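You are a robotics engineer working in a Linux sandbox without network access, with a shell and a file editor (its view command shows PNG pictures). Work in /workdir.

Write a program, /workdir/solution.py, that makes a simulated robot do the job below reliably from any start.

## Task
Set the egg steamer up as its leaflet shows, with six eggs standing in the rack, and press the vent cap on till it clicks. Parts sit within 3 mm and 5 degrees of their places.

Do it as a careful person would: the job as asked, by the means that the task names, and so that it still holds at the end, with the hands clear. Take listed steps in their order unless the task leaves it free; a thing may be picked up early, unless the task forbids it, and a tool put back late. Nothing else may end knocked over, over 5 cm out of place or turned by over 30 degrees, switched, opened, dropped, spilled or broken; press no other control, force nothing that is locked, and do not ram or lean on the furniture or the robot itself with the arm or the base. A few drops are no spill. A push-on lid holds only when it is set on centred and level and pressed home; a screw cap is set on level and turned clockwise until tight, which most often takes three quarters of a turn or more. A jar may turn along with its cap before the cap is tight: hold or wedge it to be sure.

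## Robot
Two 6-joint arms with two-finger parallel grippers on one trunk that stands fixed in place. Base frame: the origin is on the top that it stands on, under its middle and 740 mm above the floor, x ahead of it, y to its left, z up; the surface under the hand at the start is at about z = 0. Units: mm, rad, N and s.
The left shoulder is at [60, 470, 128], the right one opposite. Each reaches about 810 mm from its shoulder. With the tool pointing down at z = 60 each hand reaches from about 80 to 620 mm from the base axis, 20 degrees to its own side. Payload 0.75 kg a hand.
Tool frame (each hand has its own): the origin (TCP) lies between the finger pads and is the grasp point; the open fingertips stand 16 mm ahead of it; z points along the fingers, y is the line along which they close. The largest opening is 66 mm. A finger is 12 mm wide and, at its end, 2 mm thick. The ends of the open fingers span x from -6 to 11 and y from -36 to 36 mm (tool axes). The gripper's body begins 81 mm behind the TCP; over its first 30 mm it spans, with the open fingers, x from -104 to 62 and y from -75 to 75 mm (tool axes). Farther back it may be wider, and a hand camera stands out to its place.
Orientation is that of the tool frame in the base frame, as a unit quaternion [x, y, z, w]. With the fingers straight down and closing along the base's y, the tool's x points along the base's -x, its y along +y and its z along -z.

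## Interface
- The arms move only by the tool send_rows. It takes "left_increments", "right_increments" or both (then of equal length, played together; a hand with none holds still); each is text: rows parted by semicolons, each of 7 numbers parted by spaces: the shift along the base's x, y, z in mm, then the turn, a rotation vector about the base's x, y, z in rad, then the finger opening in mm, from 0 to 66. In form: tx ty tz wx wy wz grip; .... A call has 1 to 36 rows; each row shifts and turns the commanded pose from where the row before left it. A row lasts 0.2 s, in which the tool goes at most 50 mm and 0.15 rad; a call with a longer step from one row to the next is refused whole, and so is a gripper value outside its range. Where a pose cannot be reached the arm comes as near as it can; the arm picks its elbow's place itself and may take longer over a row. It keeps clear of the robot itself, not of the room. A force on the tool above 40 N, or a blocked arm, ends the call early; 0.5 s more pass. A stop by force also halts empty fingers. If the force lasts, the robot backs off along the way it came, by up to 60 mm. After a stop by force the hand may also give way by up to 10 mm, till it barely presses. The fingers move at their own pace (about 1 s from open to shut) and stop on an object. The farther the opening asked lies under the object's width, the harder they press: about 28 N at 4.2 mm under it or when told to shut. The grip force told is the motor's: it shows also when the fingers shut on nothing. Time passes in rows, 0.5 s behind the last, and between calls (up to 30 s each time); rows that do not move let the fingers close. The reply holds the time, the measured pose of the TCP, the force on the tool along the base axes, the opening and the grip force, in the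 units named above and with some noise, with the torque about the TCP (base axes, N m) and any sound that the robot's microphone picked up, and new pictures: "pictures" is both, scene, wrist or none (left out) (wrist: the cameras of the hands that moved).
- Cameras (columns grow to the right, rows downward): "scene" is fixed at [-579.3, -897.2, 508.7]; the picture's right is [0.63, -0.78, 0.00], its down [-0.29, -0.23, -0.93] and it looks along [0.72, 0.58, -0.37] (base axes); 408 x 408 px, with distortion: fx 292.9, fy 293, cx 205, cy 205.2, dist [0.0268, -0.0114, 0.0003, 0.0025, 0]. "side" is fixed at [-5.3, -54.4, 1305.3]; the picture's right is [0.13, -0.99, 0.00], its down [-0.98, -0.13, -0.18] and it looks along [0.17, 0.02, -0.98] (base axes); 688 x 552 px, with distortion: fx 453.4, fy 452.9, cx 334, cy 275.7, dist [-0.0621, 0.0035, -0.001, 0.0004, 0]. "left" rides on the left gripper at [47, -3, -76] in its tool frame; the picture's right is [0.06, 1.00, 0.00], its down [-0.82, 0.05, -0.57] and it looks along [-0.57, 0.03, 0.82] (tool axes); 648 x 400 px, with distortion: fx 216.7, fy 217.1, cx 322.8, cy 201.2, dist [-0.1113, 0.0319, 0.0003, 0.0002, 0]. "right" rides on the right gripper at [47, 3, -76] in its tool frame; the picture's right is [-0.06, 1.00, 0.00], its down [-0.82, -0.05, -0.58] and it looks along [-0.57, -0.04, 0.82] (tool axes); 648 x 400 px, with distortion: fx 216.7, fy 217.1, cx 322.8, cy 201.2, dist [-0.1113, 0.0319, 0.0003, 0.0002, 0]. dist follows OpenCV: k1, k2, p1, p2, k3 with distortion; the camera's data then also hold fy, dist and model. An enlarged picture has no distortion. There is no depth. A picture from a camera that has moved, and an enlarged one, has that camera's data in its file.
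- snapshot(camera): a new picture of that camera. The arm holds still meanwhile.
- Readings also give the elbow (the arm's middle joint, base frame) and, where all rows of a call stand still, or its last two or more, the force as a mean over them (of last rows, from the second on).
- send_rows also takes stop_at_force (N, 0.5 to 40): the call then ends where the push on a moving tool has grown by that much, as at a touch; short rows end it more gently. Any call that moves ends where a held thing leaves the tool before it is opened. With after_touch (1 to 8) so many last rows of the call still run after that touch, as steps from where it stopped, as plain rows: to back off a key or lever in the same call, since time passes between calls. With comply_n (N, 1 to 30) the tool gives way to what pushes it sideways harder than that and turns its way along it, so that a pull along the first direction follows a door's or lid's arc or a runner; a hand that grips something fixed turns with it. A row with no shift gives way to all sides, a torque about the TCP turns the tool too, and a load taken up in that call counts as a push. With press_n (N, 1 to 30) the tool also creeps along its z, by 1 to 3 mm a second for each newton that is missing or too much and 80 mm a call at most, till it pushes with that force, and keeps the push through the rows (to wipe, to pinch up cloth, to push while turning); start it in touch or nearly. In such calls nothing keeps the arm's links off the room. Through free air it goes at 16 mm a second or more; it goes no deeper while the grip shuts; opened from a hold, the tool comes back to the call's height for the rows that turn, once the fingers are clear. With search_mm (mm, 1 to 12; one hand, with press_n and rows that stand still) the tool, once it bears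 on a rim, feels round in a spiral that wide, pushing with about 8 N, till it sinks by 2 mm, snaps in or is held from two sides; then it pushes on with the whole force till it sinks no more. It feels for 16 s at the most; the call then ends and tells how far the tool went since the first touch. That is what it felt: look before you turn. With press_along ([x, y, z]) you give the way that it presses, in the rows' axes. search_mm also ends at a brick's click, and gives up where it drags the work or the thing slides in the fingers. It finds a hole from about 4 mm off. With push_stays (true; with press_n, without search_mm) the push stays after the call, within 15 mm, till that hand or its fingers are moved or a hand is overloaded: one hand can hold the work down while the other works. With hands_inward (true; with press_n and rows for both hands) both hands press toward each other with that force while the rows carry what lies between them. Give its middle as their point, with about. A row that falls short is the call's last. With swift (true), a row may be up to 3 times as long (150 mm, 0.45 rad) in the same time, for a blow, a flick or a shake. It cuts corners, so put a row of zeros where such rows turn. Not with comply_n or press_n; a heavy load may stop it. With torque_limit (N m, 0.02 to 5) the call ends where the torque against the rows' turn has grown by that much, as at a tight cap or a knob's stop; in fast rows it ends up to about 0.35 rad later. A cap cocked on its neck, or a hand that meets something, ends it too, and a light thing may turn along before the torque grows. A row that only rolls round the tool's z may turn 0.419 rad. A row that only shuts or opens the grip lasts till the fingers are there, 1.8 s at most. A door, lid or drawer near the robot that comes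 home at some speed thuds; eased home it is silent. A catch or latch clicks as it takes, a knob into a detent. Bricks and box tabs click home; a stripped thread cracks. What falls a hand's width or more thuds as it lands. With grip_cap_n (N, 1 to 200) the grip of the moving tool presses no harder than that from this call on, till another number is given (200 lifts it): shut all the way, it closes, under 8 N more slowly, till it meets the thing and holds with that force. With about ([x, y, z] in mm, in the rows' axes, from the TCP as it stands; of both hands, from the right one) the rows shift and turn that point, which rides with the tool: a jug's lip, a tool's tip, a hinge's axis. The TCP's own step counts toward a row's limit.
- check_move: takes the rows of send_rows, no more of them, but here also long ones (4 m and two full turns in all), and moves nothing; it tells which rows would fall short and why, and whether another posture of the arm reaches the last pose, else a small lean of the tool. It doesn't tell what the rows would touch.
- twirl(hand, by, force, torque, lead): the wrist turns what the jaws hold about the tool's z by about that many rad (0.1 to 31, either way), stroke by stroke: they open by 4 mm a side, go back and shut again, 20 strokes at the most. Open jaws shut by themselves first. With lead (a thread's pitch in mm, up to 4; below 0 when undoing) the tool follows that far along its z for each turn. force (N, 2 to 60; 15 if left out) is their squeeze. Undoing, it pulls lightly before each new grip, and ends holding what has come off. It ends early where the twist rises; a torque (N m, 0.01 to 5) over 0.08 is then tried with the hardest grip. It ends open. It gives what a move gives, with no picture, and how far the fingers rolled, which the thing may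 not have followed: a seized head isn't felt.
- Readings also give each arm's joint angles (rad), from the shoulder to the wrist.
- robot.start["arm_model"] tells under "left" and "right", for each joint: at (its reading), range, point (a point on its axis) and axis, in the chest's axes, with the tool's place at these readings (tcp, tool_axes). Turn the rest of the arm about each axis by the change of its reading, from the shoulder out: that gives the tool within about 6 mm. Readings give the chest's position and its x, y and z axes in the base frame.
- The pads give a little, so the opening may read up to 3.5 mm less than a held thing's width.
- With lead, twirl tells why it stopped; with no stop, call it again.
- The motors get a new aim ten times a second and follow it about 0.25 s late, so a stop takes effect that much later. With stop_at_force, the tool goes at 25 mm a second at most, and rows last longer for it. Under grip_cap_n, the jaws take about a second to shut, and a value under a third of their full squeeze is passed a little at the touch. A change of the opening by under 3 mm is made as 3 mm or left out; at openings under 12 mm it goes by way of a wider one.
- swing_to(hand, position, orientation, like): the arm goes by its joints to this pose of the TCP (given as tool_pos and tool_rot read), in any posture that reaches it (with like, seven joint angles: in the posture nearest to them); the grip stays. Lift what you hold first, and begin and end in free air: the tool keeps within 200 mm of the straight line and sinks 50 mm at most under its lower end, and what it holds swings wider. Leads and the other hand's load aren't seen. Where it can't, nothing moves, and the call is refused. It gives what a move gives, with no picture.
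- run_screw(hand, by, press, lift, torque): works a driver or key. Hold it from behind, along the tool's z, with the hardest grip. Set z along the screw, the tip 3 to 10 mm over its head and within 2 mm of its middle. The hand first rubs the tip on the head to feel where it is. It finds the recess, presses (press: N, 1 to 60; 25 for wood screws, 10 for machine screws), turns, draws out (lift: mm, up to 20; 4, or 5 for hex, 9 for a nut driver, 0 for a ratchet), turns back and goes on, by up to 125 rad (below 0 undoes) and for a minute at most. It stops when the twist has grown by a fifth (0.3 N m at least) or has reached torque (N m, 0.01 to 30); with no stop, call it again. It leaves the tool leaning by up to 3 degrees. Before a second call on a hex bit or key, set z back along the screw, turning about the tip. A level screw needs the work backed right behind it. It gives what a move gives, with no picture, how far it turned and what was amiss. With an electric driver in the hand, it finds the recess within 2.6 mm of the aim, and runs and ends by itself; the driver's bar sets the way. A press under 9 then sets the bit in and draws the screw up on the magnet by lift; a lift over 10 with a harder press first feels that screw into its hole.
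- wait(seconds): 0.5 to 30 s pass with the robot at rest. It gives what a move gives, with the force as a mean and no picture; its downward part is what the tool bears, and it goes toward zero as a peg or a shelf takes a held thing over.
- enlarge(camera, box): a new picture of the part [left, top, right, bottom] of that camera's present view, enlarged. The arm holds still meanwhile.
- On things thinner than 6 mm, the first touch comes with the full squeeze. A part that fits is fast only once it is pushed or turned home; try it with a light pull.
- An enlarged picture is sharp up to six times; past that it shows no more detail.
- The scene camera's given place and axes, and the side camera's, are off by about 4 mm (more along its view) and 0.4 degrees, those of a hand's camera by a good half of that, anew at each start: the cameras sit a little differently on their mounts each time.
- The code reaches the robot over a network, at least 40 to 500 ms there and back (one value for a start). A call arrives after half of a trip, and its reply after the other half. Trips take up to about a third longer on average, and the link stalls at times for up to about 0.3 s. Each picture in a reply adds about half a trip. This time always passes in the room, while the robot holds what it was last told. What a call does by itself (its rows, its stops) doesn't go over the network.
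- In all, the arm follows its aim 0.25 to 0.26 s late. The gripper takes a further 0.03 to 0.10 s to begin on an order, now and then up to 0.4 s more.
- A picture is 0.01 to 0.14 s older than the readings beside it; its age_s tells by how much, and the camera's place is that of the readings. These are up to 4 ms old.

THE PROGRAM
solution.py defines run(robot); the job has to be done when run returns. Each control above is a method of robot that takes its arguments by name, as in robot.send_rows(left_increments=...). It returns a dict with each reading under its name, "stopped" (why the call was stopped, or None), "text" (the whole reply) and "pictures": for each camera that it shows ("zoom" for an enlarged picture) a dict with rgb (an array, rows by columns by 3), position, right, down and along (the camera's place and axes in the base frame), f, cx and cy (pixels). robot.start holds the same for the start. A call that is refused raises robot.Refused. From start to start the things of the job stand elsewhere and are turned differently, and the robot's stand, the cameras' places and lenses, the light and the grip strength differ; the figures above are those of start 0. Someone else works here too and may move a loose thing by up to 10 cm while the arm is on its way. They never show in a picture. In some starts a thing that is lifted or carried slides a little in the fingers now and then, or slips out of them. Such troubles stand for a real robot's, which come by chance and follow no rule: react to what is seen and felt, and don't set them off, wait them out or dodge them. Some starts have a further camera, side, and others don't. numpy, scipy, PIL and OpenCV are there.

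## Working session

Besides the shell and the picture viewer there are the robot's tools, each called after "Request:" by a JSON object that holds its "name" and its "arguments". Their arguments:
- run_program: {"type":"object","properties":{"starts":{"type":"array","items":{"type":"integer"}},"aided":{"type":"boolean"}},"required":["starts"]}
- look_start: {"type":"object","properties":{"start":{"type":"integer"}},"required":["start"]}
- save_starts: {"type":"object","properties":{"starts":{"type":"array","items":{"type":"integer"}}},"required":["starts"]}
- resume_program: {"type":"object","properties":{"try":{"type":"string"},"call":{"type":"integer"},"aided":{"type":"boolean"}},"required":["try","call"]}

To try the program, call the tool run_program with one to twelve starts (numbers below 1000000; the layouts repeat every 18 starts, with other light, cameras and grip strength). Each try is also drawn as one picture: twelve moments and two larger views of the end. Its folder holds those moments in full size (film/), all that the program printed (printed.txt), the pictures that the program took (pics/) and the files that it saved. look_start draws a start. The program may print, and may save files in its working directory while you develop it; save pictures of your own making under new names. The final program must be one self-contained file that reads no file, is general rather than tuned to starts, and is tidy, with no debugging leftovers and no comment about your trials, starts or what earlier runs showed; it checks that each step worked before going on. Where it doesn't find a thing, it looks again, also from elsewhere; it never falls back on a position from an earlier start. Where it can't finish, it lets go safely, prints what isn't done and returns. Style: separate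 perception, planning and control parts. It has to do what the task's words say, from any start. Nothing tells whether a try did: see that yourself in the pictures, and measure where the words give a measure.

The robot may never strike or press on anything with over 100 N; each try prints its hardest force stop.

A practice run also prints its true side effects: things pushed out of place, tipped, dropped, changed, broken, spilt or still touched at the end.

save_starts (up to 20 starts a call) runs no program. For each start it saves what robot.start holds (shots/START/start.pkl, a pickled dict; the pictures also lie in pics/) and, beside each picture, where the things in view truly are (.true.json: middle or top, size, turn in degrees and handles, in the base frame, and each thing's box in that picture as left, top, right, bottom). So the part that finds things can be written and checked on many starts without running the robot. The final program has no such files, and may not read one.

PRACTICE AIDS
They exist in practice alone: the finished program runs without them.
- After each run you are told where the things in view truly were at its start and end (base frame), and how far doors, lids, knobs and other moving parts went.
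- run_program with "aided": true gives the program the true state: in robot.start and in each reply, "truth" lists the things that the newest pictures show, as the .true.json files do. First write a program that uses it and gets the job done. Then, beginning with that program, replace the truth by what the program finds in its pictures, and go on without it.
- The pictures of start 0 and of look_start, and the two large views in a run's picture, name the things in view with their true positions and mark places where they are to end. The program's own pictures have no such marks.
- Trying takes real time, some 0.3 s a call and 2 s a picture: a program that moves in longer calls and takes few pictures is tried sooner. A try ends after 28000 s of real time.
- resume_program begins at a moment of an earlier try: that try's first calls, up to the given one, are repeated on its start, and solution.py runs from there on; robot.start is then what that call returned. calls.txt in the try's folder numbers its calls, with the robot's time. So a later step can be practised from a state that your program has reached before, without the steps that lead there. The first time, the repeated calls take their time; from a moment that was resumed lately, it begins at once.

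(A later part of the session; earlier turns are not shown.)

```bash
cd /workdir && cat src/20_fitting.py src/22_finding.py
```

```text
# =============================================================================
# Perception: pictures and edge fitting
# =============================================================================

def edge_field(rgb, blur=1.0):
    """Colour gradients of a picture (6 channels) and the level of their noise."""
    tones = cv2.GaussianBlur(16 * np.sqrt(rgb.astype(np.float32) + 8), (0, 0), blur)
    gradients = np.dstack([cv2.Sobel(tones, -1, 1, 0), cv2.Sobel(tones, -1, 0, 1)]) / 8
    strength = np.linalg.norm(gradients[::3, ::3], axis=2)
    return gradients, max(1.5, 2.0 * np.median(strength[strength > 0]))


def direction_field(gradients, noise):
    """Edge direction at each pixel as (cos, sin) of twice its angle, faded where weak."""
    gx, gy = gradients[..., :3], gradients[..., 3:]
    field = np.dstack([(gx * gx - gy * gy).sum(2), 2 * (gx * gy).sum(2)])
    return field / (np.linalg.norm(field, axis=2, keepdims=True) + np.float32(2 * noise ** 2))


def doubled(normals):
    """Directions as (cos, sin) of twice their angle, which makes their sign immaterial."""
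    return np.c_[normals[:, 0] ** 2 - normals[:, 1] ** 2, 2 * normals.prod(1)]


def sample(image, pixels):
    """Values of an image of any number of channels at a 2-D grid of pixel positions."""
    grid = pixels.astype(np.float32)
    return np.dstack([cv2.remap(image[..., i:i + 3], grid, None, cv2.INTER_LINEAR)
                      for i in range(0, image.shape[2], 3)])


class Picture:
    """One picture with its lens. `given` is the camera's pose as the robot reads it."""

    def __init__(self, camera, data):
        self.camera, self.rgb = camera, data["rgb"]
        self.size = np.array(self.rgb.shape[1::-1])
        self.focal = np.array([data["f"], data.get("fy", data["f"])])
        self.centre = np.array([data["cx"], data["cy"]])
        self.lens = np.array(data.get("dist", np.zeros(5)), float)
        axes = np.transpose([data["right"], data["down"], data["along"]])
        self.given = pose(Rotation.from_matrix(axes).as_matrix(), data["position"])
        self._edges, self._directions = None, {}

    def project(self, points):
        """Pixels of points given in the camera's frame."""
        flat = np.clip(points[..., :2] / np.maximum(points[..., 2:], 1e-3), -3, 3)
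        x, y = flat[..., 0], flat[..., 1]
        k1, k2, p1, p2, k3 = self.lens
        r2 = x * x + y * y
        gain = 1 + r2 * (k1 + r2 * (k2 + r2 * k3))
        bent = np.stack([x * gain + 2 * p1 * x * y + p2 * (r2 + 2 * x * x),
                         y * gain + p1 * (r2 + 2 * y * y) + 2 * p2 * x * y], -1)
        return bent * self.focal + self.centre

    def shows(self, points, border=3):
        pixels = self.project(points)
        inside = ((pixels > border) & (pixels < self.size - 1 - border)).all(-1)
        return inside & (points[..., 2] > 10)

    @property
    def edges(self):
        if self._edges is None:
            self._edges = edge_field(self.rgb)
        return self._edges

    def directions(self, blur):
        if blur not in self._directions:
            self._directions[blur] = cv2.GaussianBlur(direction_field(*self.edges), (0, 0), blur)
        return self._directions[blur]


@dataclass
class Fit:
    """Result of an edge fit, as a twist of the thing about its origin."""
    twist: np.ndarray       # best guess, prior included
    weight: np.ndarray      # information matrix of the picture alone
    pull: np.ndarray        # information vector of the picture alone
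    score: float            # how much of the visible outline lies on edges, 0 to 1
    weakest: float          # the same for those edges whose direction fares worst
    seen: float             # how much of the outline was in view, 0 to 1


class EdgeFitter:
    """Fits the pose of an outline to the edges of one picture."""

    HYPOTHESES = 6000
    FLOOR = spread(0.12, 0.2, 0.002, 0.001)     # no fit is trusted further than this

    def __init__(self, picture, camera_pose):
        self.picture = picture
        self.to_camera = inverse(camera_pose)

    def fit(self, outline_at, start, prior):
        """`outline_at(pose)` gives the visible edges (n x 6, own frame) and their share."""
        edges, _ = outline_at(start)
        if len(edges) < 12:
            return None
        firmness = np.linalg.inv(prior)
        fits = [self._refine(outline_at, start, firmness, guess)
                for guess in self._search(edges[::len(edges) // 160 + 1], start, prior)]
        return max(filter(None, fits), default=None,
                   key=lambda fit: fit.score - 0.002 * fit.twist @ firmness @ fit.twist)

    def _refine(self, outline_at, start, firmness, twist):
        """Robust least squares on the distances to the nearest edges."""
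        for number, window in enumerate((6, 4, 3, 3, 2.5, 2.5)):
            if number in (0, 3):
                edges, seen = outline_at(nudged(start, twist))
                if len(edges) < 12:
                    return None
            pixels, normals, motion, scale = self._image(edges, nudged(start, twist))
            slopes = np.einsum("ni,nij->nj", normals, motion)
            window = window * np.maximum(1, 0.4 * scale)
            offsets, strength = self._nearest_edges(pixels, normals, window)
            wanted = offsets + slopes @ twist
            variance = (0.3 ** 2 + (0.25 * scale) ** 2) * max(1, len(edges) / 20)
            for _ in range(4):
                misfit = wanted - slopes @ twist
                trust = strength / (1 + (misfit / (0.3 * window)) ** 2) / variance
                weight, pull = (slopes.T * trust) @ slopes, (slopes.T * trust) @ wanted
                twist = np.linalg.solve(weight + firmness, pull)
        matched = strength * np.exp(-(misfit / (0.55 * window)) ** 2)
        by_direction = np.linalg.solve(normals.T @ normals + 0.02 * len(edges) * np.eye(2),
                                       (normals.T * matched) @ normals)
        damping = np.linalg.inv(np.eye(6) + weight @ self.FLOOR)
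        return Fit(twist, damping @ weight, damping @ pull, matched.mean(),
                   np.linalg.eigvals(by_direction).real.min(), seen)

    def _image(self, edges, frame):
        """Pixels, normals, pixel motion for a twist, and pixels per mm of edge points."""
        def pixels_of(points):
            return self.picture.project(apply(self.to_camera, points))

        points = apply(frame, edges[:, :3])
        pixels = pixels_of(points)
        shift = np.stack([pixels_of(points + 0.01 * axis) - pixels for axis in np.eye(3)], -1) * 100
        along = unit(np.einsum("nij,nj->ni", shift, edges[:, 3:] @ frame[:3, :3].T))
        spin = np.cross((points - frame[:3, 3])[:, None], shift)
        scale = self.picture.focal[0] / np.maximum(apply(self.to_camera, points)[:, 2], 10)
        return pixels, np.c_[-along[:, 1], along[:, 0]], np.concatenate([shift, spin], -1), scale

    def _search(self, edges, start, prior):
        """A few promising twists from grids over the prior, from coarse to fine."""
        _, normals, motion, _ = self._image(edges, start)
        root = np.linalg.cholesky(prior)
        effect = np.einsum("ni,nij->nj", normals, motion) @ root / np.sqrt(len(edges))
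        _, pixels_per_sigma, modes = np.linalg.svd(effect, full_matrices=False)
        pixels_per_sigma = np.maximum(pixels_per_sigma, 1e-6)
        to_twist = root @ modes.T / pixels_per_sigma     # from a shift of the outline in pixels

        def ranked(middle, reach, blur):
            steps = np.floor(reach / (1.6 * blur))
            grid = 1.6 * blur * np.array(
                list(itertools.product(*(np.arange(-n, n + 1) for n in steps))))
            pixels, normals, motion, _ = self._image(edges, nudged(start, to_twist @ middle))
            moved = (grid @ (motion @ to_twist).reshape(-1, 6).T).reshape(len(grid), -1, 2)
            field = sample(self.picture.directions(blur), pixels + moved)
            match = field.reshape(len(grid), -1) @ doubled(normals).ravel() / len(edges)
            unlikely = np.square((middle + grid) / pixels_per_sigma).sum(1)
            return middle + grid[np.argsort(0.004 / blur * unlikely - match)]

        reach, coarsest = 3 * pixels_per_sigma, 1.0
        while np.prod(2 * np.floor(reach / (1.6 * coarsest)) + 1) > self.HYPOTHESES:
            coarsest *= 1.5
        guesses, rest = [], ranked(np.zeros(6), reach, coarsest)
        while len(rest) and len(guesses) < (5 if coarsest > 2 else 2):
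            best, blur = rest[0], coarsest
            rest = rest[np.abs(rest - best).max(1) > 3.3 * coarsest]
            while blur > 1.0:
                blur = max(1.0, blur / 1.5 ** 2)
                near = np.where(np.arange(6) < 3, 4.9, 1.7) * blur
                best = ranked(best, np.minimum(reach, near), blur)[0]
            guesses.append(to_twist @ best)
        return guesses

    def _nearest_edges(self, pixels, normals, window):
        """Offset along each normal to the most plausible edge, and that edge's strength."""
        gradients, noise = self.picture.edges
        steps = np.linspace(-1, 1, 21)
        found = sample(gradients, pixels[:, None] + (window[:, None] * steps)[..., None]
                       * normals[:, None])
        nx, ny = normals[:, None, :1], normals[:, None, 1:]
        across = np.linalg.norm(found[..., :3] * nx + found[..., 3:] * ny, axis=2)
        along = np.linalg.norm(found[..., :3] * ny - found[..., 3:] * nx, axis=2)
        before, here, after = across[:, :-2], across[:, 1:-1], across[:, 2:]
        crisp = np.maximum(here - along[:, 1:-1], 0) * ((here >= before) & (here > after))
        strength = crisp ** 2 / (crisp ** 2 + noise ** 2)
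        appeal = crisp / (crisp + noise) * np.exp(-1.5 * steps[1:-1] ** 2)
        pick = np.arange(len(pixels)), np.argmax(appeal, 1)
        curve = np.minimum(before[pick] - 2 * here[pick] + after[pick], -1e-6)
        fine = np.clip(0.5 * (before[pick] - after[pick]) / curve, -1, 1)
        return (steps[1:-1][pick[1]] + 0.1 * fine) * window, strength[pick]


# =============================================================================
# Perception: searching a picture
# =============================================================================

TABLE = np.array([(-90.0, -840.0), (720.0, 840.0)])     # corners of the area that is searched

# Bounds on log(red / green) and log(blue / green) for the small parts.
COLOURS = {EGG: ((-0.15, 0.2), (-0.3, 0.15)), CUP: ((0.5, 4), (0.1, 3)),
           CAP: ((-0.1, 0.55), (-4, -0.6))}


class Finder:
    """Finds likely places of level parts in a picture, redrawn as seen from above."""

    CELL, BORDER = 3.0, 50      # size of a cell of the map; blank cells round it

    def __init__(self, picture, camera_pose):
        self.picture, self.to_camera = picture, inverse(camera_pose)
        self.eye = camera_pose[:3, 3]
        grid = self._grid(*TABLE, 20, 0)
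        steep = np.linalg.norm(grid - self.eye, axis=2) < 1.7 * self.eye[2]
        shown = grid[picture.shows(apply(self.to_camera, grid)) & steep][:, :2]
        self.low, self.high = ((shown.min(0), shown.max(0) + 20) if len(shown)
                               else (TABLE[0], TABLE[0] + 20))

    @staticmethod
    def _grid(low, high, step, z):
        x, y = np.meshgrid(*(np.arange(a, b, step) for a, b in zip(low, high)))
        return np.dstack([x, y, np.full(x.shape, z)])

    def cast(self, points, z):
        """Where the lines of sight through points meet a level plane."""
        rays = points - self.eye
        return self.eye[:2] + rays[..., :2] * (z - self.eye[2]) / np.minimum(rays[..., 2:], -1)

    def from_above(self, z):
        """The picture's colours on a level plane in half cells, and where they are known."""
        points = apply(self.to_camera, self._grid(self.low, self.high, self.CELL / 2, z))
        known = cv2.erode(np.uint8(self.picture.shows(points)), np.ones((7, 7)))
        return sample(self.picture.rgb, self.picture.project(points)) * known[..., None], known

    def _directions(self, z):
        colours, known = self.from_above(z)
        field = direction_field(*edge_field(colours)) * cv2.erode(known, np.ones((9, 9)))[..., None]
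        field = cv2.GaussianBlur(field, (0, 0), 1.7)[::2, ::2]
        return np.pad(field, ((self.BORDER,) * 2, (self.BORDER,) * 2, (0, 0)))

    def _template(self, kind, frame, z):
        """Cell offsets and directions of a part's outline, cast onto a level plane."""
        edges = kind.outline(apply(inverse(frame), self.eye))
        edges = edges[::len(edges) // 70 + 1]
        flat = self.cast(apply(frame, [edges[:, :3], edges[:, :3] + 0.1 * edges[:, 3:]]), z)
        offsets = np.round((flat[0] - frame[:2, 3]) / self.CELL).astype(int)
        return (np.clip(offsets, -self.BORDER, self.BORDER),
                -doubled(unit(flat[1] - flat[0])).astype(np.float32) / len(edges))

    def places(self, kind, height, most):
        """The best (match, pose) pairs for a part whose origin is at `height`."""
        z = height + (np.median(kind.edges[:, 2]) if len(kind.edges) else 0)
        field = self._directions(z)
        shape = np.array(field.shape[:2]) - 2 * self.BORDER
        yaws = [0.0] if kind.round else np.arange(30) * np.pi / 30
        match = np.zeros((len(yaws), *shape), np.float32)
        patch = int((0.2 if kind.round else 0.45) * (self.eye[2] - z) / self.CELL)
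        for row, column in itertools.product(*(range(0, n, patch) for n in shape)):
            size = np.minimum(patch, shape - (row, column))
            middle = self.low + self.CELL * (np.array([column, row]) + size[::-1] / 2)
            windows = np.lib.stride_tricks.sliding_window_view(field, size, (0, 1))
            for layer, yaw in zip(match, yaws):
                offsets, directions = self._template(kind, pose(turn_z(yaw), (*middle, height)), z)
                columns, rows = (offsets + (column, row) + self.BORDER).T
                layer[row:row + size[0], column:column + size[1]] = np.tensordot(
                    directions, windows[rows, columns], 2)
        best = match.max(0)
        peaks = np.argwhere((best == cv2.dilate(best, np.ones((11, 11)))) & (best > 0.06))
        found = []
        for row, column in peaks[np.argsort(-best[tuple(peaks.T)])][:40 * most]:
            frame = pose(turn_z(yaws[match[:, row, column].argmax()]),
                         (*(self.low + self.CELL * np.array([column, row])), height))
            if len(found) < most and self.has_colour(kind, frame):
                found.append((best[row, column], frame))
        return found

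    def has_colour(self, kind, frame):
        """Whether the middle of a small part, were it at this pose, has the part's colour."""
        if kind not in COLOURS:
            return True
        points = frame[:3, 3] + ring(0.55 * kind.radius, max(0, kind.top + kind.bottom - 6))[:, :3]
        points = apply(self.to_camera, points)
        tones = np.log(sample(self.picture.rgb, self.picture.project(points)[None])[0] + 4.0)
        ratios = tones[:, ::2] - tones[:, 1:2]
        low, high = np.transpose(COLOURS[kind])
        fitting = ((ratios > low) & (ratios < high)).all(1) & self.picture.shows(points)
        if kind is EGG:
            fitting &= tones[:, 1] > np.log(0.8 * np.median(self.picture.rgb[::9, ::9, 1]) + 4)
        return fitting.mean() > 0.7


class Clutter:
    """A map of how much the table shows beside the known parts: 0 is bare, 1 crowded."""

    CELL = Finder.CELL / 2

    def __init__(self):
        shape = np.ceil((TABLE[1] - TABLE[0]) / self.CELL).astype(int)[::-1] + 20
        self.total, self.views = np.zeros(shape), np.zeros(shape)

    def add(self, finder, things):
        z = 15.0
        colours, known = finder.from_above(z)
        gradients, noise = edge_field(colours)
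        busy = np.float32(np.linalg.norm(gradients, axis=2) > 2.5 * noise)
        busy *= cv2.erode(known, np.ones((9, 9)))
        for thing in things:
            cells = (finder.cast(thing.points(), z) - finder.low) / self.CELL
            hull = cv2.convexHull(np.int32(cells))
            cv2.fillPoly(busy, [hull], 0)
            cv2.polylines(busy, [hull], True, 0, 10)
        column, row = np.round((finder.low - TABLE[0]) / self.CELL).astype(int)
        part = np.s_[row:row + len(busy), column:column + busy.shape[1]]
        self.total[part] += np.minimum(3 * cv2.GaussianBlur(busy, (0, 0), 5), 1) * known
        self.views[part] += known

    def around(self, points):
        """Clutter under each point; what has never been seen counts as half crowded."""
        columns, rows = ((np.clip(points[:, :2], *TABLE) - TABLE[0]) / self.CELL).astype(int).T
        return (self.total[rows, columns] + 0.005) / (self.views[rows, columns] + 0.01)
```

```bash
cd /workdir && cat src/25_world.py src/30_eyes.py
```

```text
# =============================================================================
# Perception: the estimate of the world
# =============================================================================

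class Thing:
    """One part. `local` is its pose in the tool frame of its `holder` (an arm), in the
    frame of the `support` (a thing) on which it is seated, or else in the base frame."""

    def __init__(self, kind, slot):
        self.kind, self.slot = kind, slot
        self.local = self.holder = self.support = None

    def parent_pose(self):
        if self.holder:
            return self.holder.tool()
        return self.support.pose() if self.support else pose()

    def pose(self):
        return self.parent_pose() @ self.local

    def points(self):
        return apply(self.pose(), self.kind.skin)


class ArmEstimate:
    """Where one arm's tool and camera truly are, given its joint readings.

    The errors are slices of the filter's state: offsets of the joints, their sag
    under gravity, the seat of the arm and of its camera, and a residue that is
    forgotten as the arm travels.
    """

    JOINTS, SAG, MOUNT, CAMERA, RESIDUE = (slice(0, 6), slice(6, 9), slice(9, 15),
                                           slice(15, 21), slice(21, 27))
    RESIDUE_SIGMA = np.array([0.5, 0.5, 0.5, 0.003, 0.003, 0.002])
    SIGMA = np.r_[[0.025] * 6, [0.012] * 3, [1.5] * 3, [0.004] * 3, [2.5] * 3, [0.004] * 3,
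                  RESIDUE_SIGMA]

    def __init__(self, start, hand, errors, slot):
        self.linkage = Linkage(start, hand)
        self.errors, self.slot = errors, slot
        given = Picture(hand, start["pictures"][hand]).given
        self.camera_seat = inverse(self.linkage.start_tool) @ given
        self.q = self.linkage.solve(self.linkage.start_tool)
        self.opening = start[hand + "_width"]

    @staticmethod
    def _loads(q):
        """Rough gravity torque on the three pitch joints, as a 6 x 3 matrix."""
        upper, fore = np.sin(q[1]), np.sin(q[1] + q[2])
        hand = fore * np.cos(q[4]) + np.cos(q[1] + q[2]) * np.sin(q[4]) * np.cos(q[3])
        loads = np.zeros((6, 3))
        loads[1, 0], loads[2, 1], loads[4, 2] = upper + 0.7 * fore, fore + 0.3 * hand, hand
        return loads

    def _true_joints(self, q):
        return q + self.errors[self.JOINTS] + self._loads(q) @ self.errors[self.SAG]

    def _mount(self):
        shoulder = pose(origin=self.linkage.shoulder)
        return nudged(shoulder, self.errors[self.MOUNT]) @ inverse(shoulder)

    def tool(self, q=None):
        joints = self._true_joints(self.q if q is None else q)
        return nudged(self._mount() @ self.linkage.tool(joints), self.errors[self.RESIDUE])

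    def camera(self, q=None):
        return self.tool(q) @ nudged(self.camera_seat, self.errors[self.CAMERA])

    def solve(self, tool):
        """The joint readings at which the tool truly has this pose."""
        joints = self.linkage.solve(inverse(self._mount()) @ nudged(tool, -self.errors[self.RESIDUE]))
        q = joints
        for _ in range(2):
            q = q + joints - self._true_joints(q)
        return q

    def tool_slopes(self, point):
        """Twist of the tool, about a point, for a unit change of each error."""
        origin = self.tool()[:3, 3]
        joints = lever(origin, point) @ self.linkage.jacobian(self._true_joints(self.q))
        return np.c_[joints, joints @ self._loads(self.q), lever(self.linkage.shoulder, point),
                     np.zeros((6, 6)), lever(origin, point)]

    def camera_slopes(self, point):
        slopes = self.tool_slopes(point)
        slopes[:, self.CAMERA] = lever(self.camera()[:3, 3], point) @ in_parent_axes(self.tool())
        return slopes


class World:
    """Kalman filter over the errors of arms and fixed cameras and the poses of things."""

    MOST_THINGS = 24
    FIXED_CAMERA_SIGMA = np.array([5, 5, 8, 0.007, 0.007, 0.007])

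    def __init__(self, start):
        arm_size = len(ArmEstimate.SIGMA)
        sigmas = np.r_[ArmEstimate.SIGMA, ArmEstimate.SIGMA, self.FIXED_CAMERA_SIGMA,
                       self.FIXED_CAMERA_SIGMA, np.ones(6 * self.MOST_THINGS)]
        self.errors, self.covariance = np.zeros(len(sigmas)), np.diag(sigmas ** 2)
        self.arms = {}
        for number, hand in enumerate(("left", "right")):
            slot = slice(number * arm_size, (number + 1) * arm_size)
            self.arms[hand] = ArmEstimate(start, hand, self.errors[slot], slot)
        slots = [slice(i, i + 6) for i in range(2 * arm_size, len(sigmas), 6)]
        self.fixed_cameras = {"side": slots[0], "scene": slots[1]}
        self.free_slots = slots[2:]
        self.things = []

    # ---- bookkeeping

    def add(self, kind, frame, doubt):
        thing = Thing(kind, self.free_slots.pop())
        self.things.append(thing)
        self.restart(thing, frame, doubt)
        return thing

    def forget(self, thing):
        self.things.remove(thing)
        self.free_slots.append(thing.slot)

    def restart(self, thing, local, doubt, holder=None, support=None):
        """Give a thing a new pose that owes nothing to earlier pictures."""
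        thing.local, thing.holder, thing.support = local, holder, support
        self.covariance[thing.slot], self.covariance[:, thing.slot] = 0, 0
        self.covariance[thing.slot, thing.slot] = doubt

    def loosen(self, thing, doubt):
        self.covariance[thing.slot, thing.slot] += doubt

    def all_of(self, kind):
        return [thing for thing in self.things if thing.kind is kind]

    def loose(self, kind):
        return [thing for thing in self.all_of(kind) if not thing.support]

    def seated(self, kind):
        return [thing for thing in self.all_of(kind) if thing.support]

    def held(self):
        return next((thing for thing in self.things if thing.holder), None)

    def arm_moved(self, hand, q):
        """Take a new joint reading; the arm's residue fades with the way it has gone."""
        arm = self.arms[hand]
        way = twist_between(arm.linkage.tool(arm.q), arm.linkage.tool(q))
        kept = np.exp(-(np.linalg.norm(way[:3]) + 200 * np.linalg.norm(way[3:])) / 200)
        part = slice(arm.slot.start + arm.RESIDUE.start, arm.slot.stop)
        self.errors[part] *= kept
        self.covariance[part] *= kept
        self.covariance[:, part] *= kept
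        self.covariance[part, part] += (1 - kept ** 2) * np.diag(arm.RESIDUE_SIGMA ** 2)
        arm.q = q

    # ---- what a camera sees

    def camera_pose(self, picture):
        if picture.camera in self.arms:
            return self.arms[picture.camera].camera()
        return nudged(picture.given, self.errors[self.fixed_cameras[picture.camera]])

    def behind_fingers(self, hand, points):
        """Which points the fingers hide from the hand's own camera."""
        arm = self.arms[hand]
        to_camera = inverse(arm.camera())
        seen = apply(to_camera, points)
        flat = seen[:, :2] / np.maximum(seen[:, 2:], 1)
        hidden = np.zeros(len(points), bool)
        for corners in finger_hulls(arm.opening):
            corners = apply(to_camera @ arm.tool(), corners)
            hull = cv2.convexHull(np.float32(corners[:, :2] / np.maximum(corners[:, 2:], 3)))[:, 0]
            sides = unit(np.roll(hull, -1, 0) - hull)
            outside = (flat[:, None] - hull) * np.c_[sides[:, 1], -sides[:, 0]]
            hidden |= outside.sum(2).max(1) < 0.025
        return hidden

    def in_view(self, picture, points, bodies):
        """Which points show in a picture; `bodies` are (kind, pose) pairs that may hide them."""
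        camera = self.camera_pose(picture)
        shown = picture.shows(apply(inverse(camera), points))
        if picture.camera in self.arms:
            shown &= ~self.behind_fingers(picture.camera, points)
        steps = np.r_[np.arange(1.5, 30, 1.5), np.arange(30, 150, 2.5)]
        for kind, frame in bodies:
            starts = apply(inverse(frame), points[shown])
            toward = apply(inverse(frame), camera[:3, 3]) - starts
            rays = starts[:, None] + steps[:, None] * unit(toward)[:, None]
            near = ((np.hypot(rays[..., 0], rays[..., 1]) < kind.radius)
                    & (rays[..., 2] > kind.bottom) & (rays[..., 2] < kind.top)
                    & (steps < np.linalg.norm(toward, axis=1)[:, None]))
            near[near] = kind.clearance(rays[near], opaque_only=True) < -0.6
            shown[shown] = ~near.any(1)
        return shown

    def bodies_near(self, frame, reach, but=None):
        poses = [(thing.kind, thing.pose()) for thing in self.things if thing is not but]
        return [(kind, other) for kind, other in poses
                if distance(other, frame) < reach + kind.radius]

    def visible_outline(self, picture, kind, frame, bodies):
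        """The visible edges of a part, and their share of those that face the camera."""
        eye = apply(inverse(frame), self.camera_pose(picture)[:3, 3])
        edges = kind.outline(eye)
        shown = self.in_view(picture, apply(frame, edges[:, :3]), [(kind, frame)] + bodies)
        return edges[shown], shown.mean()

    # ---- measuring

    def _slopes(self, picture, point, thing=None):
        """Twist about `point` of a thing against the camera, for each entry of the state."""
        slopes = np.zeros((6, len(self.errors)))
        if picture.camera in self.arms:
            arm = self.arms[picture.camera]
            slopes[:, arm.slot] = -arm.camera_slopes(point)
        else:
            slopes[:, self.fixed_cameras[picture.camera]] = -lever(picture.given[:3, 3], point)
        while thing:
            slopes[:, thing.slot] = (lever(thing.pose()[:3, 3], point)
                                     @ in_parent_axes(thing.parent_pose()))
            if thing.holder:
                slopes[:, thing.holder.slot] += thing.holder.tool_slopes(point)
            thing = thing.support
        return slopes

    def _update(self, slopes, weight, pull):
        cross = self.covariance @ slopes.T
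        gain = cross @ np.linalg.inv(np.eye(6) + weight @ slopes @ cross)
        self.errors += gain @ pull
        self.covariance -= gain @ weight @ cross.T
        self.covariance = (self.covariance + self.covariance.T) / 2
        for thing in self.things:
            thing.local = nudged(thing.local, self.errors[thing.slot])
            self.errors[thing.slot] = 0

    def _fit(self, picture, outline_at, frame, slopes, doubt=0):
        prior = slopes @ self.covariance @ slopes.T + doubt + EdgeFitter.FLOOR
        return EdgeFitter(picture, self.camera_pose(picture)).fit(outline_at, frame, prior)

    def try_out(self, picture, kind, frame, doubt, thing=None):
        """Fit a part that is guessed to be at a pose, without taking the result in."""
        bodies = self.bodies_near(frame, kind.radius + 70, thing)
        return self._fit(picture, lambda at: self.visible_outline(picture, kind, at, bodies),
                         frame, self._slopes(picture, frame[:3, 3], thing), doubt)

    def measure(self, picture, thing, doubt=np.zeros((6, 6))):
        """Fit a known thing, allowing for a further doubt about its local pose."""
        axes = in_parent_axes(thing.parent_pose())
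        return self.try_out(picture, thing.kind, thing.pose(), axes @ doubt @ axes.T, thing)

    def accept(self, picture, thing, fit):
        self._update(self._slopes(picture, thing.pose()[:3, 3], thing), fit.weight, fit.pull)

    def sight_landmarks(self, picture, things):
        """Learn where a camera is from several things at once, taken as one rigid outline."""
        edges = [np.zeros((0, 6))]
        for thing in things:
            frame = thing.pose()
            local, _ = self.visible_outline(picture, thing.kind, frame, [])
            edges.append(np.c_[apply(frame, local[:, :3]), local[:, 3:] @ frame[:3, :3].T])
        edges = np.vstack(edges)
        if len(edges) < 100:
            return
        middle = pose(origin=edges[:, :3].mean(0))
        edges[:, :3] -= middle[:3, 3]
        nearest = min(things, key=lambda thing: distance(thing.pose(), middle))
        slopes = self._slopes(picture, middle[:3, 3], nearest)
        fit = self._fit(picture, lambda at: (edges, 1.0), middle, slopes)
        if fit.score > 0.4:
            damping = np.linalg.inv(np.eye(6) + fit.weight @ spread(1.5, 1.5, 0.006, 0.006))
            self._update(slopes, damping @ fit.weight, damping @ fit.pull)

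    def sight_fingers(self, picture):
        """Learn how a hand camera sits from where its own fingertips show."""
        arm = self.arms[picture.camera]
        tool, edges = arm.tool(), finger_edges(arm.opening)
        slopes = self._slopes(picture, tool[:3, 3])
        slopes[:, arm.slot] += arm.tool_slopes(tool[:3, 3])
        fit = self._fit(picture, lambda at: (edges, 1.0), tool, slopes)
        if fit.score > 0.55:
            self._update(slopes, fit.weight, fit.pull)


# =============================================================================
# Perception: looking for parts and at them
# =============================================================================

class Eyes:
    """Takes pictures and keeps the estimate of the world up to date with them."""

    GOOD_SCORE = 0.45
    STANDING = spread(3, 0.5, 0.002, 0.04)      # doubt about a part that has just been found
    STANDING_EGG = spread(3, 4, 0.01, 0.01)     # an egg may stand in a holder
    LYING_EGG = spread(3, 1.5, 0.2, 0.2)

    def __init__(self, robot, world):
        self.robot, self.world = robot, world
        self.clutter = Clutter()
        self.lenses = {name: Picture(name, data) for name, data in robot.start["pictures"].items()}
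        self.let_downs = []     # (kind, pose) of parts that were not there on a closer look

    # ---- taking pictures

    def snapshot(self, camera):
        return Picture(camera, self.robot.snapshot(camera=camera)["pictures"][camera])

    def shoot(self, camera, points):
        """A picture of that part of a camera's view which holds the points."""
        lens = self.lenses[camera]
        local = apply(inverse(self.world.camera_pose(lens)), points)
        pixels = lens.project(local[local[:, 2] > 20])
        if len(pixels):
            low, high = np.clip([pixels.min(0) - 25, pixels.max(0) + 25], 0, lens.size)
            if (high - low).min() > 30 and ((high - low) / lens.size).max() < 0.8:
                reply = self.robot.enlarge(camera=camera, box=[int(v) for v in (*low, *high)])
                return Picture(camera, reply["pictures"]["zoom"])
        return self.snapshot(camera)

    def overview(self):
        """Overlapping enlargements that cover the table, if there is a camera over it."""
        if "side" not in self.lenses:
            return []
        return [self.shoot("side", np.array([(x, y + dy, 0) for x in (30, 620) for dy in (-240, 240)]))
                for y in (-520, -170, 170, 520)]

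    # ---- following known parts

    def update(self, picture, thing, doubt=None, weakest=-1.0):
        """Measure a thing; it is let move by `doubt` if that fits clearly better.

        Returns the fit, or None if the thing does not show where it should.
        """
        fit = self.world.measure(picture, thing)
        if doubt is not None and fit and fit.score < 0.88:
            wider = self.world.measure(picture, thing, doubt)
            if wider and wider.score > max(self.GOOD_SCORE, fit.score + 0.05):
                self.world.loosen(thing, doubt)
                fit = wider
        if not fit or fit.score < self.GOOD_SCORE or fit.weakest < weakest:
            return None
        self.world.accept(picture, thing, fit)
        return fit

    def confirm(self, picture, thing):
        """Whether a loose part is wholly there on a close look, which also refines its pose."""
        self.world.loosen(thing, spread(1, 0.1, 0.001, 0.01))
        weakest = 0.42 - 0.08 * self._let_downs_at(thing.kind, thing.pose())
        if self.update(picture, thing, spread(4, 2, 0.02, 0.05), weakest):
            return True
        self.let_downs.append((thing.kind, thing.pose()))
        return False

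    def check_stance(self, picture, egg):
        """Tell anew, from close by, whether a loose egg stands or lies, and which way."""
        frame = egg.pose()
        upright = pose(origin=frame[:3, 3] + 4 * np.sin(lean(frame)) * UP)
        for _, _, found, doubt in self._best_stance(picture, EGG, upright, egg):
            if found[:3, 2] @ frame[:3, 2] < 0.8:
                self.world.restart(egg, found, doubt + spread(2, 0, 0, 0))

    def _let_downs_at(self, kind, frame):
        return sum(other is kind and distance(place, frame) < 15 for other, place in self.let_downs)

    def look(self, hand, things):
        """A picture of things from a hand's camera."""
        return self.shoot(hand, np.vstack([thing.points() for thing in things]))

    def share_in_view(self, picture, thing):
        frame = thing.pose()
        bodies = self.world.bodies_near(frame, thing.kind.radius + 70, thing)
        return self.world.visible_outline(picture, thing.kind, frame, bodies)[1]

    def take_bearings(self, picture):
        """Place a hand's camera, however wrongly it is read, by the large parts."""
        large = [thing for thing in self.world.things if not thing.kind.round and not thing.holder]
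        self.world.sight_fingers(picture)
        self.world.sight_landmarks(picture, large)
        for thing in large:
            if self.share_in_view(picture, thing) > 0.5:
                self.update(picture, thing)

    # ---- finding parts

    def discover(self, pictures, least_score, heights=(0.0,)):
        """Add the missing parts that show in the pictures, standing at one of the heights."""
        for kind in (TIER, BASE, RACK, LID, COLLAR, DISH, CUP, EGG, CAP):
            missing = kind.count - len(self.world.all_of(kind))
            found = self.sightings(pictures, kind, heights, missing + 3) if missing else []
            for score, picture, frame, doubt in found:
                score -= 0.1 * kind.round + 0.1 * self._let_downs_at(kind, frame)
                if score > least_score and missing and self._is_free(kind, frame):
                    self._anchor(picture, self.world.add(kind, frame, doubt))
                    missing -= 1
        for picture in pictures:
            self.clutter.add(Finder(picture, self.world.camera_pose(picture)), self.world.things)

    def rediscover_steamer(self, pictures, least_score):
        """Find the steamer, with all that is on it, by its topmost rim. Returns whether it showed."""
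        stack = [thing for thing in self.world.things if thing.support or thing.kind is BASE]
        base = self.world.all_of(BASE)[0]
        top = max((thing for thing in stack if thing.kind in (BASE, COLLAR, TIER, LID)),
                  key=lambda thing: thing.pose()[2, 3])
        was = top.pose()
        self.world.things = [thing for thing in self.world.things if thing not in stack]
        found = self.sightings(pictures, top.kind, [was[2, 3]], 3)
        self.world.things += stack
        if not found or found[0][0] < least_score:
            return False
        _, picture, frame, doubt = found[0]
        yaw = wrapped(heading(frame) - heading(was), np.pi)
        motion = pose(turn_z(yaw), (*frame[:2, 3], 0)) @ pose(origin=(*-was[:2, 3], 0))
        self.world.restart(base, motion @ base.local, doubt)
        self.update(picture, top)
        self.world.loosen(base, doubt)
        return True

    def _anchor(self, picture, thing):
        """Tie a new thing to the camera that found it, whose errors it shares."""
        fit = self.world.measure(picture, thing)
        self.world.loosen(thing, spread(40, 0, 0, 0.3 * (not thing.kind.round)))
        if fit:
            self.world.accept(picture, thing, fit)

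    def sightings(self, pictures, kind, heights, most):
        """(score, picture, pose, doubt) for the likeliest free places of a kind, best first."""
        places = []
        for picture, height in itertools.product(pictures, heights):
            finder = Finder(picture, self.world.camera_pose(picture))
            if finder.eye[2] > height + 120:
                places += [(match, picture, frame) for match, frame
                           in finder.places(kind, height - kind.bottom, most + kind.count)]
        found, tried = [], []
        for _, picture, frame in sorted(places, key=lambda place: -place[0]):
            new = all(np.linalg.norm((frame - other)[:3, 3]) > 15 for other in tried)
            if new and len(tried) < most and self._is_free(kind, frame):
                tried.append(frame)
                sighting = self._best_stance(picture, kind, frame)
                if sighting and sighting[0][0] > 0.33 and (kind.round or picture.camera != "side"):
                    close = self.shoot(picture.camera, apply(frame, kind.skin))
                    sighting = self._best_stance(close, kind, frame)
                found += sighting
        return sorted(found, key=lambda sighting: -sighting[0])

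    def _best_stance(self, picture, kind, frame, thing=None):
        """A list of the one sighting that fits best at a place, or an empty one."""
        stances = [(frame, self.STANDING_EGG if kind is EGG else self.STANDING, 0)]
        if kind is EGG:
            stances += [(pose(turn_z(yaw) @ turn_y(1.4), frame[:3, 3] - 4 * UP), self.LYING_EGG, 0.04)
                        for yaw in np.arange(6) * np.pi / 3]
        found = []
        for start, doubt, handicap in stances:
            fit = self.world.try_out(picture, kind, start, doubt, thing)
            if fit and fit.seen > 0.45:
                strain = fit.twist @ np.linalg.solve(doubt + spread(12, 6, 0.03, 0.05), fit.twist)
                score = (fit.score + fit.weakest) / 2 - handicap - 0.01 * strain
                level = np.r_[fit.twist[:2], 0, fit.twist[3:] * (handicap > 0, handicap > 0, 1)]
                found.append((score, picture, nudged(start, level), doubt))
                if score > 0.8 and not handicap:
                    break
        return sorted(found, key=lambda sighting: -sighting[0])[:1]

    def _is_free(self, kind, frame):
        """Whether a part could stand at a pose without being where another one is."""
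        for other in self.world.things:
            middle = apply(inverse(other.pose()), frame[:3, 3])
            on_top = frame[2, 3] + kind.bottom > 20 and not other.kind.round
            outside = np.linalg.norm(np.maximum(np.abs(middle[:2]) - other.kind.half_size, 0))
            if outside < 0.3 * kind.half_size[1] and not on_top and not other.holder:
                return False
        return True
```

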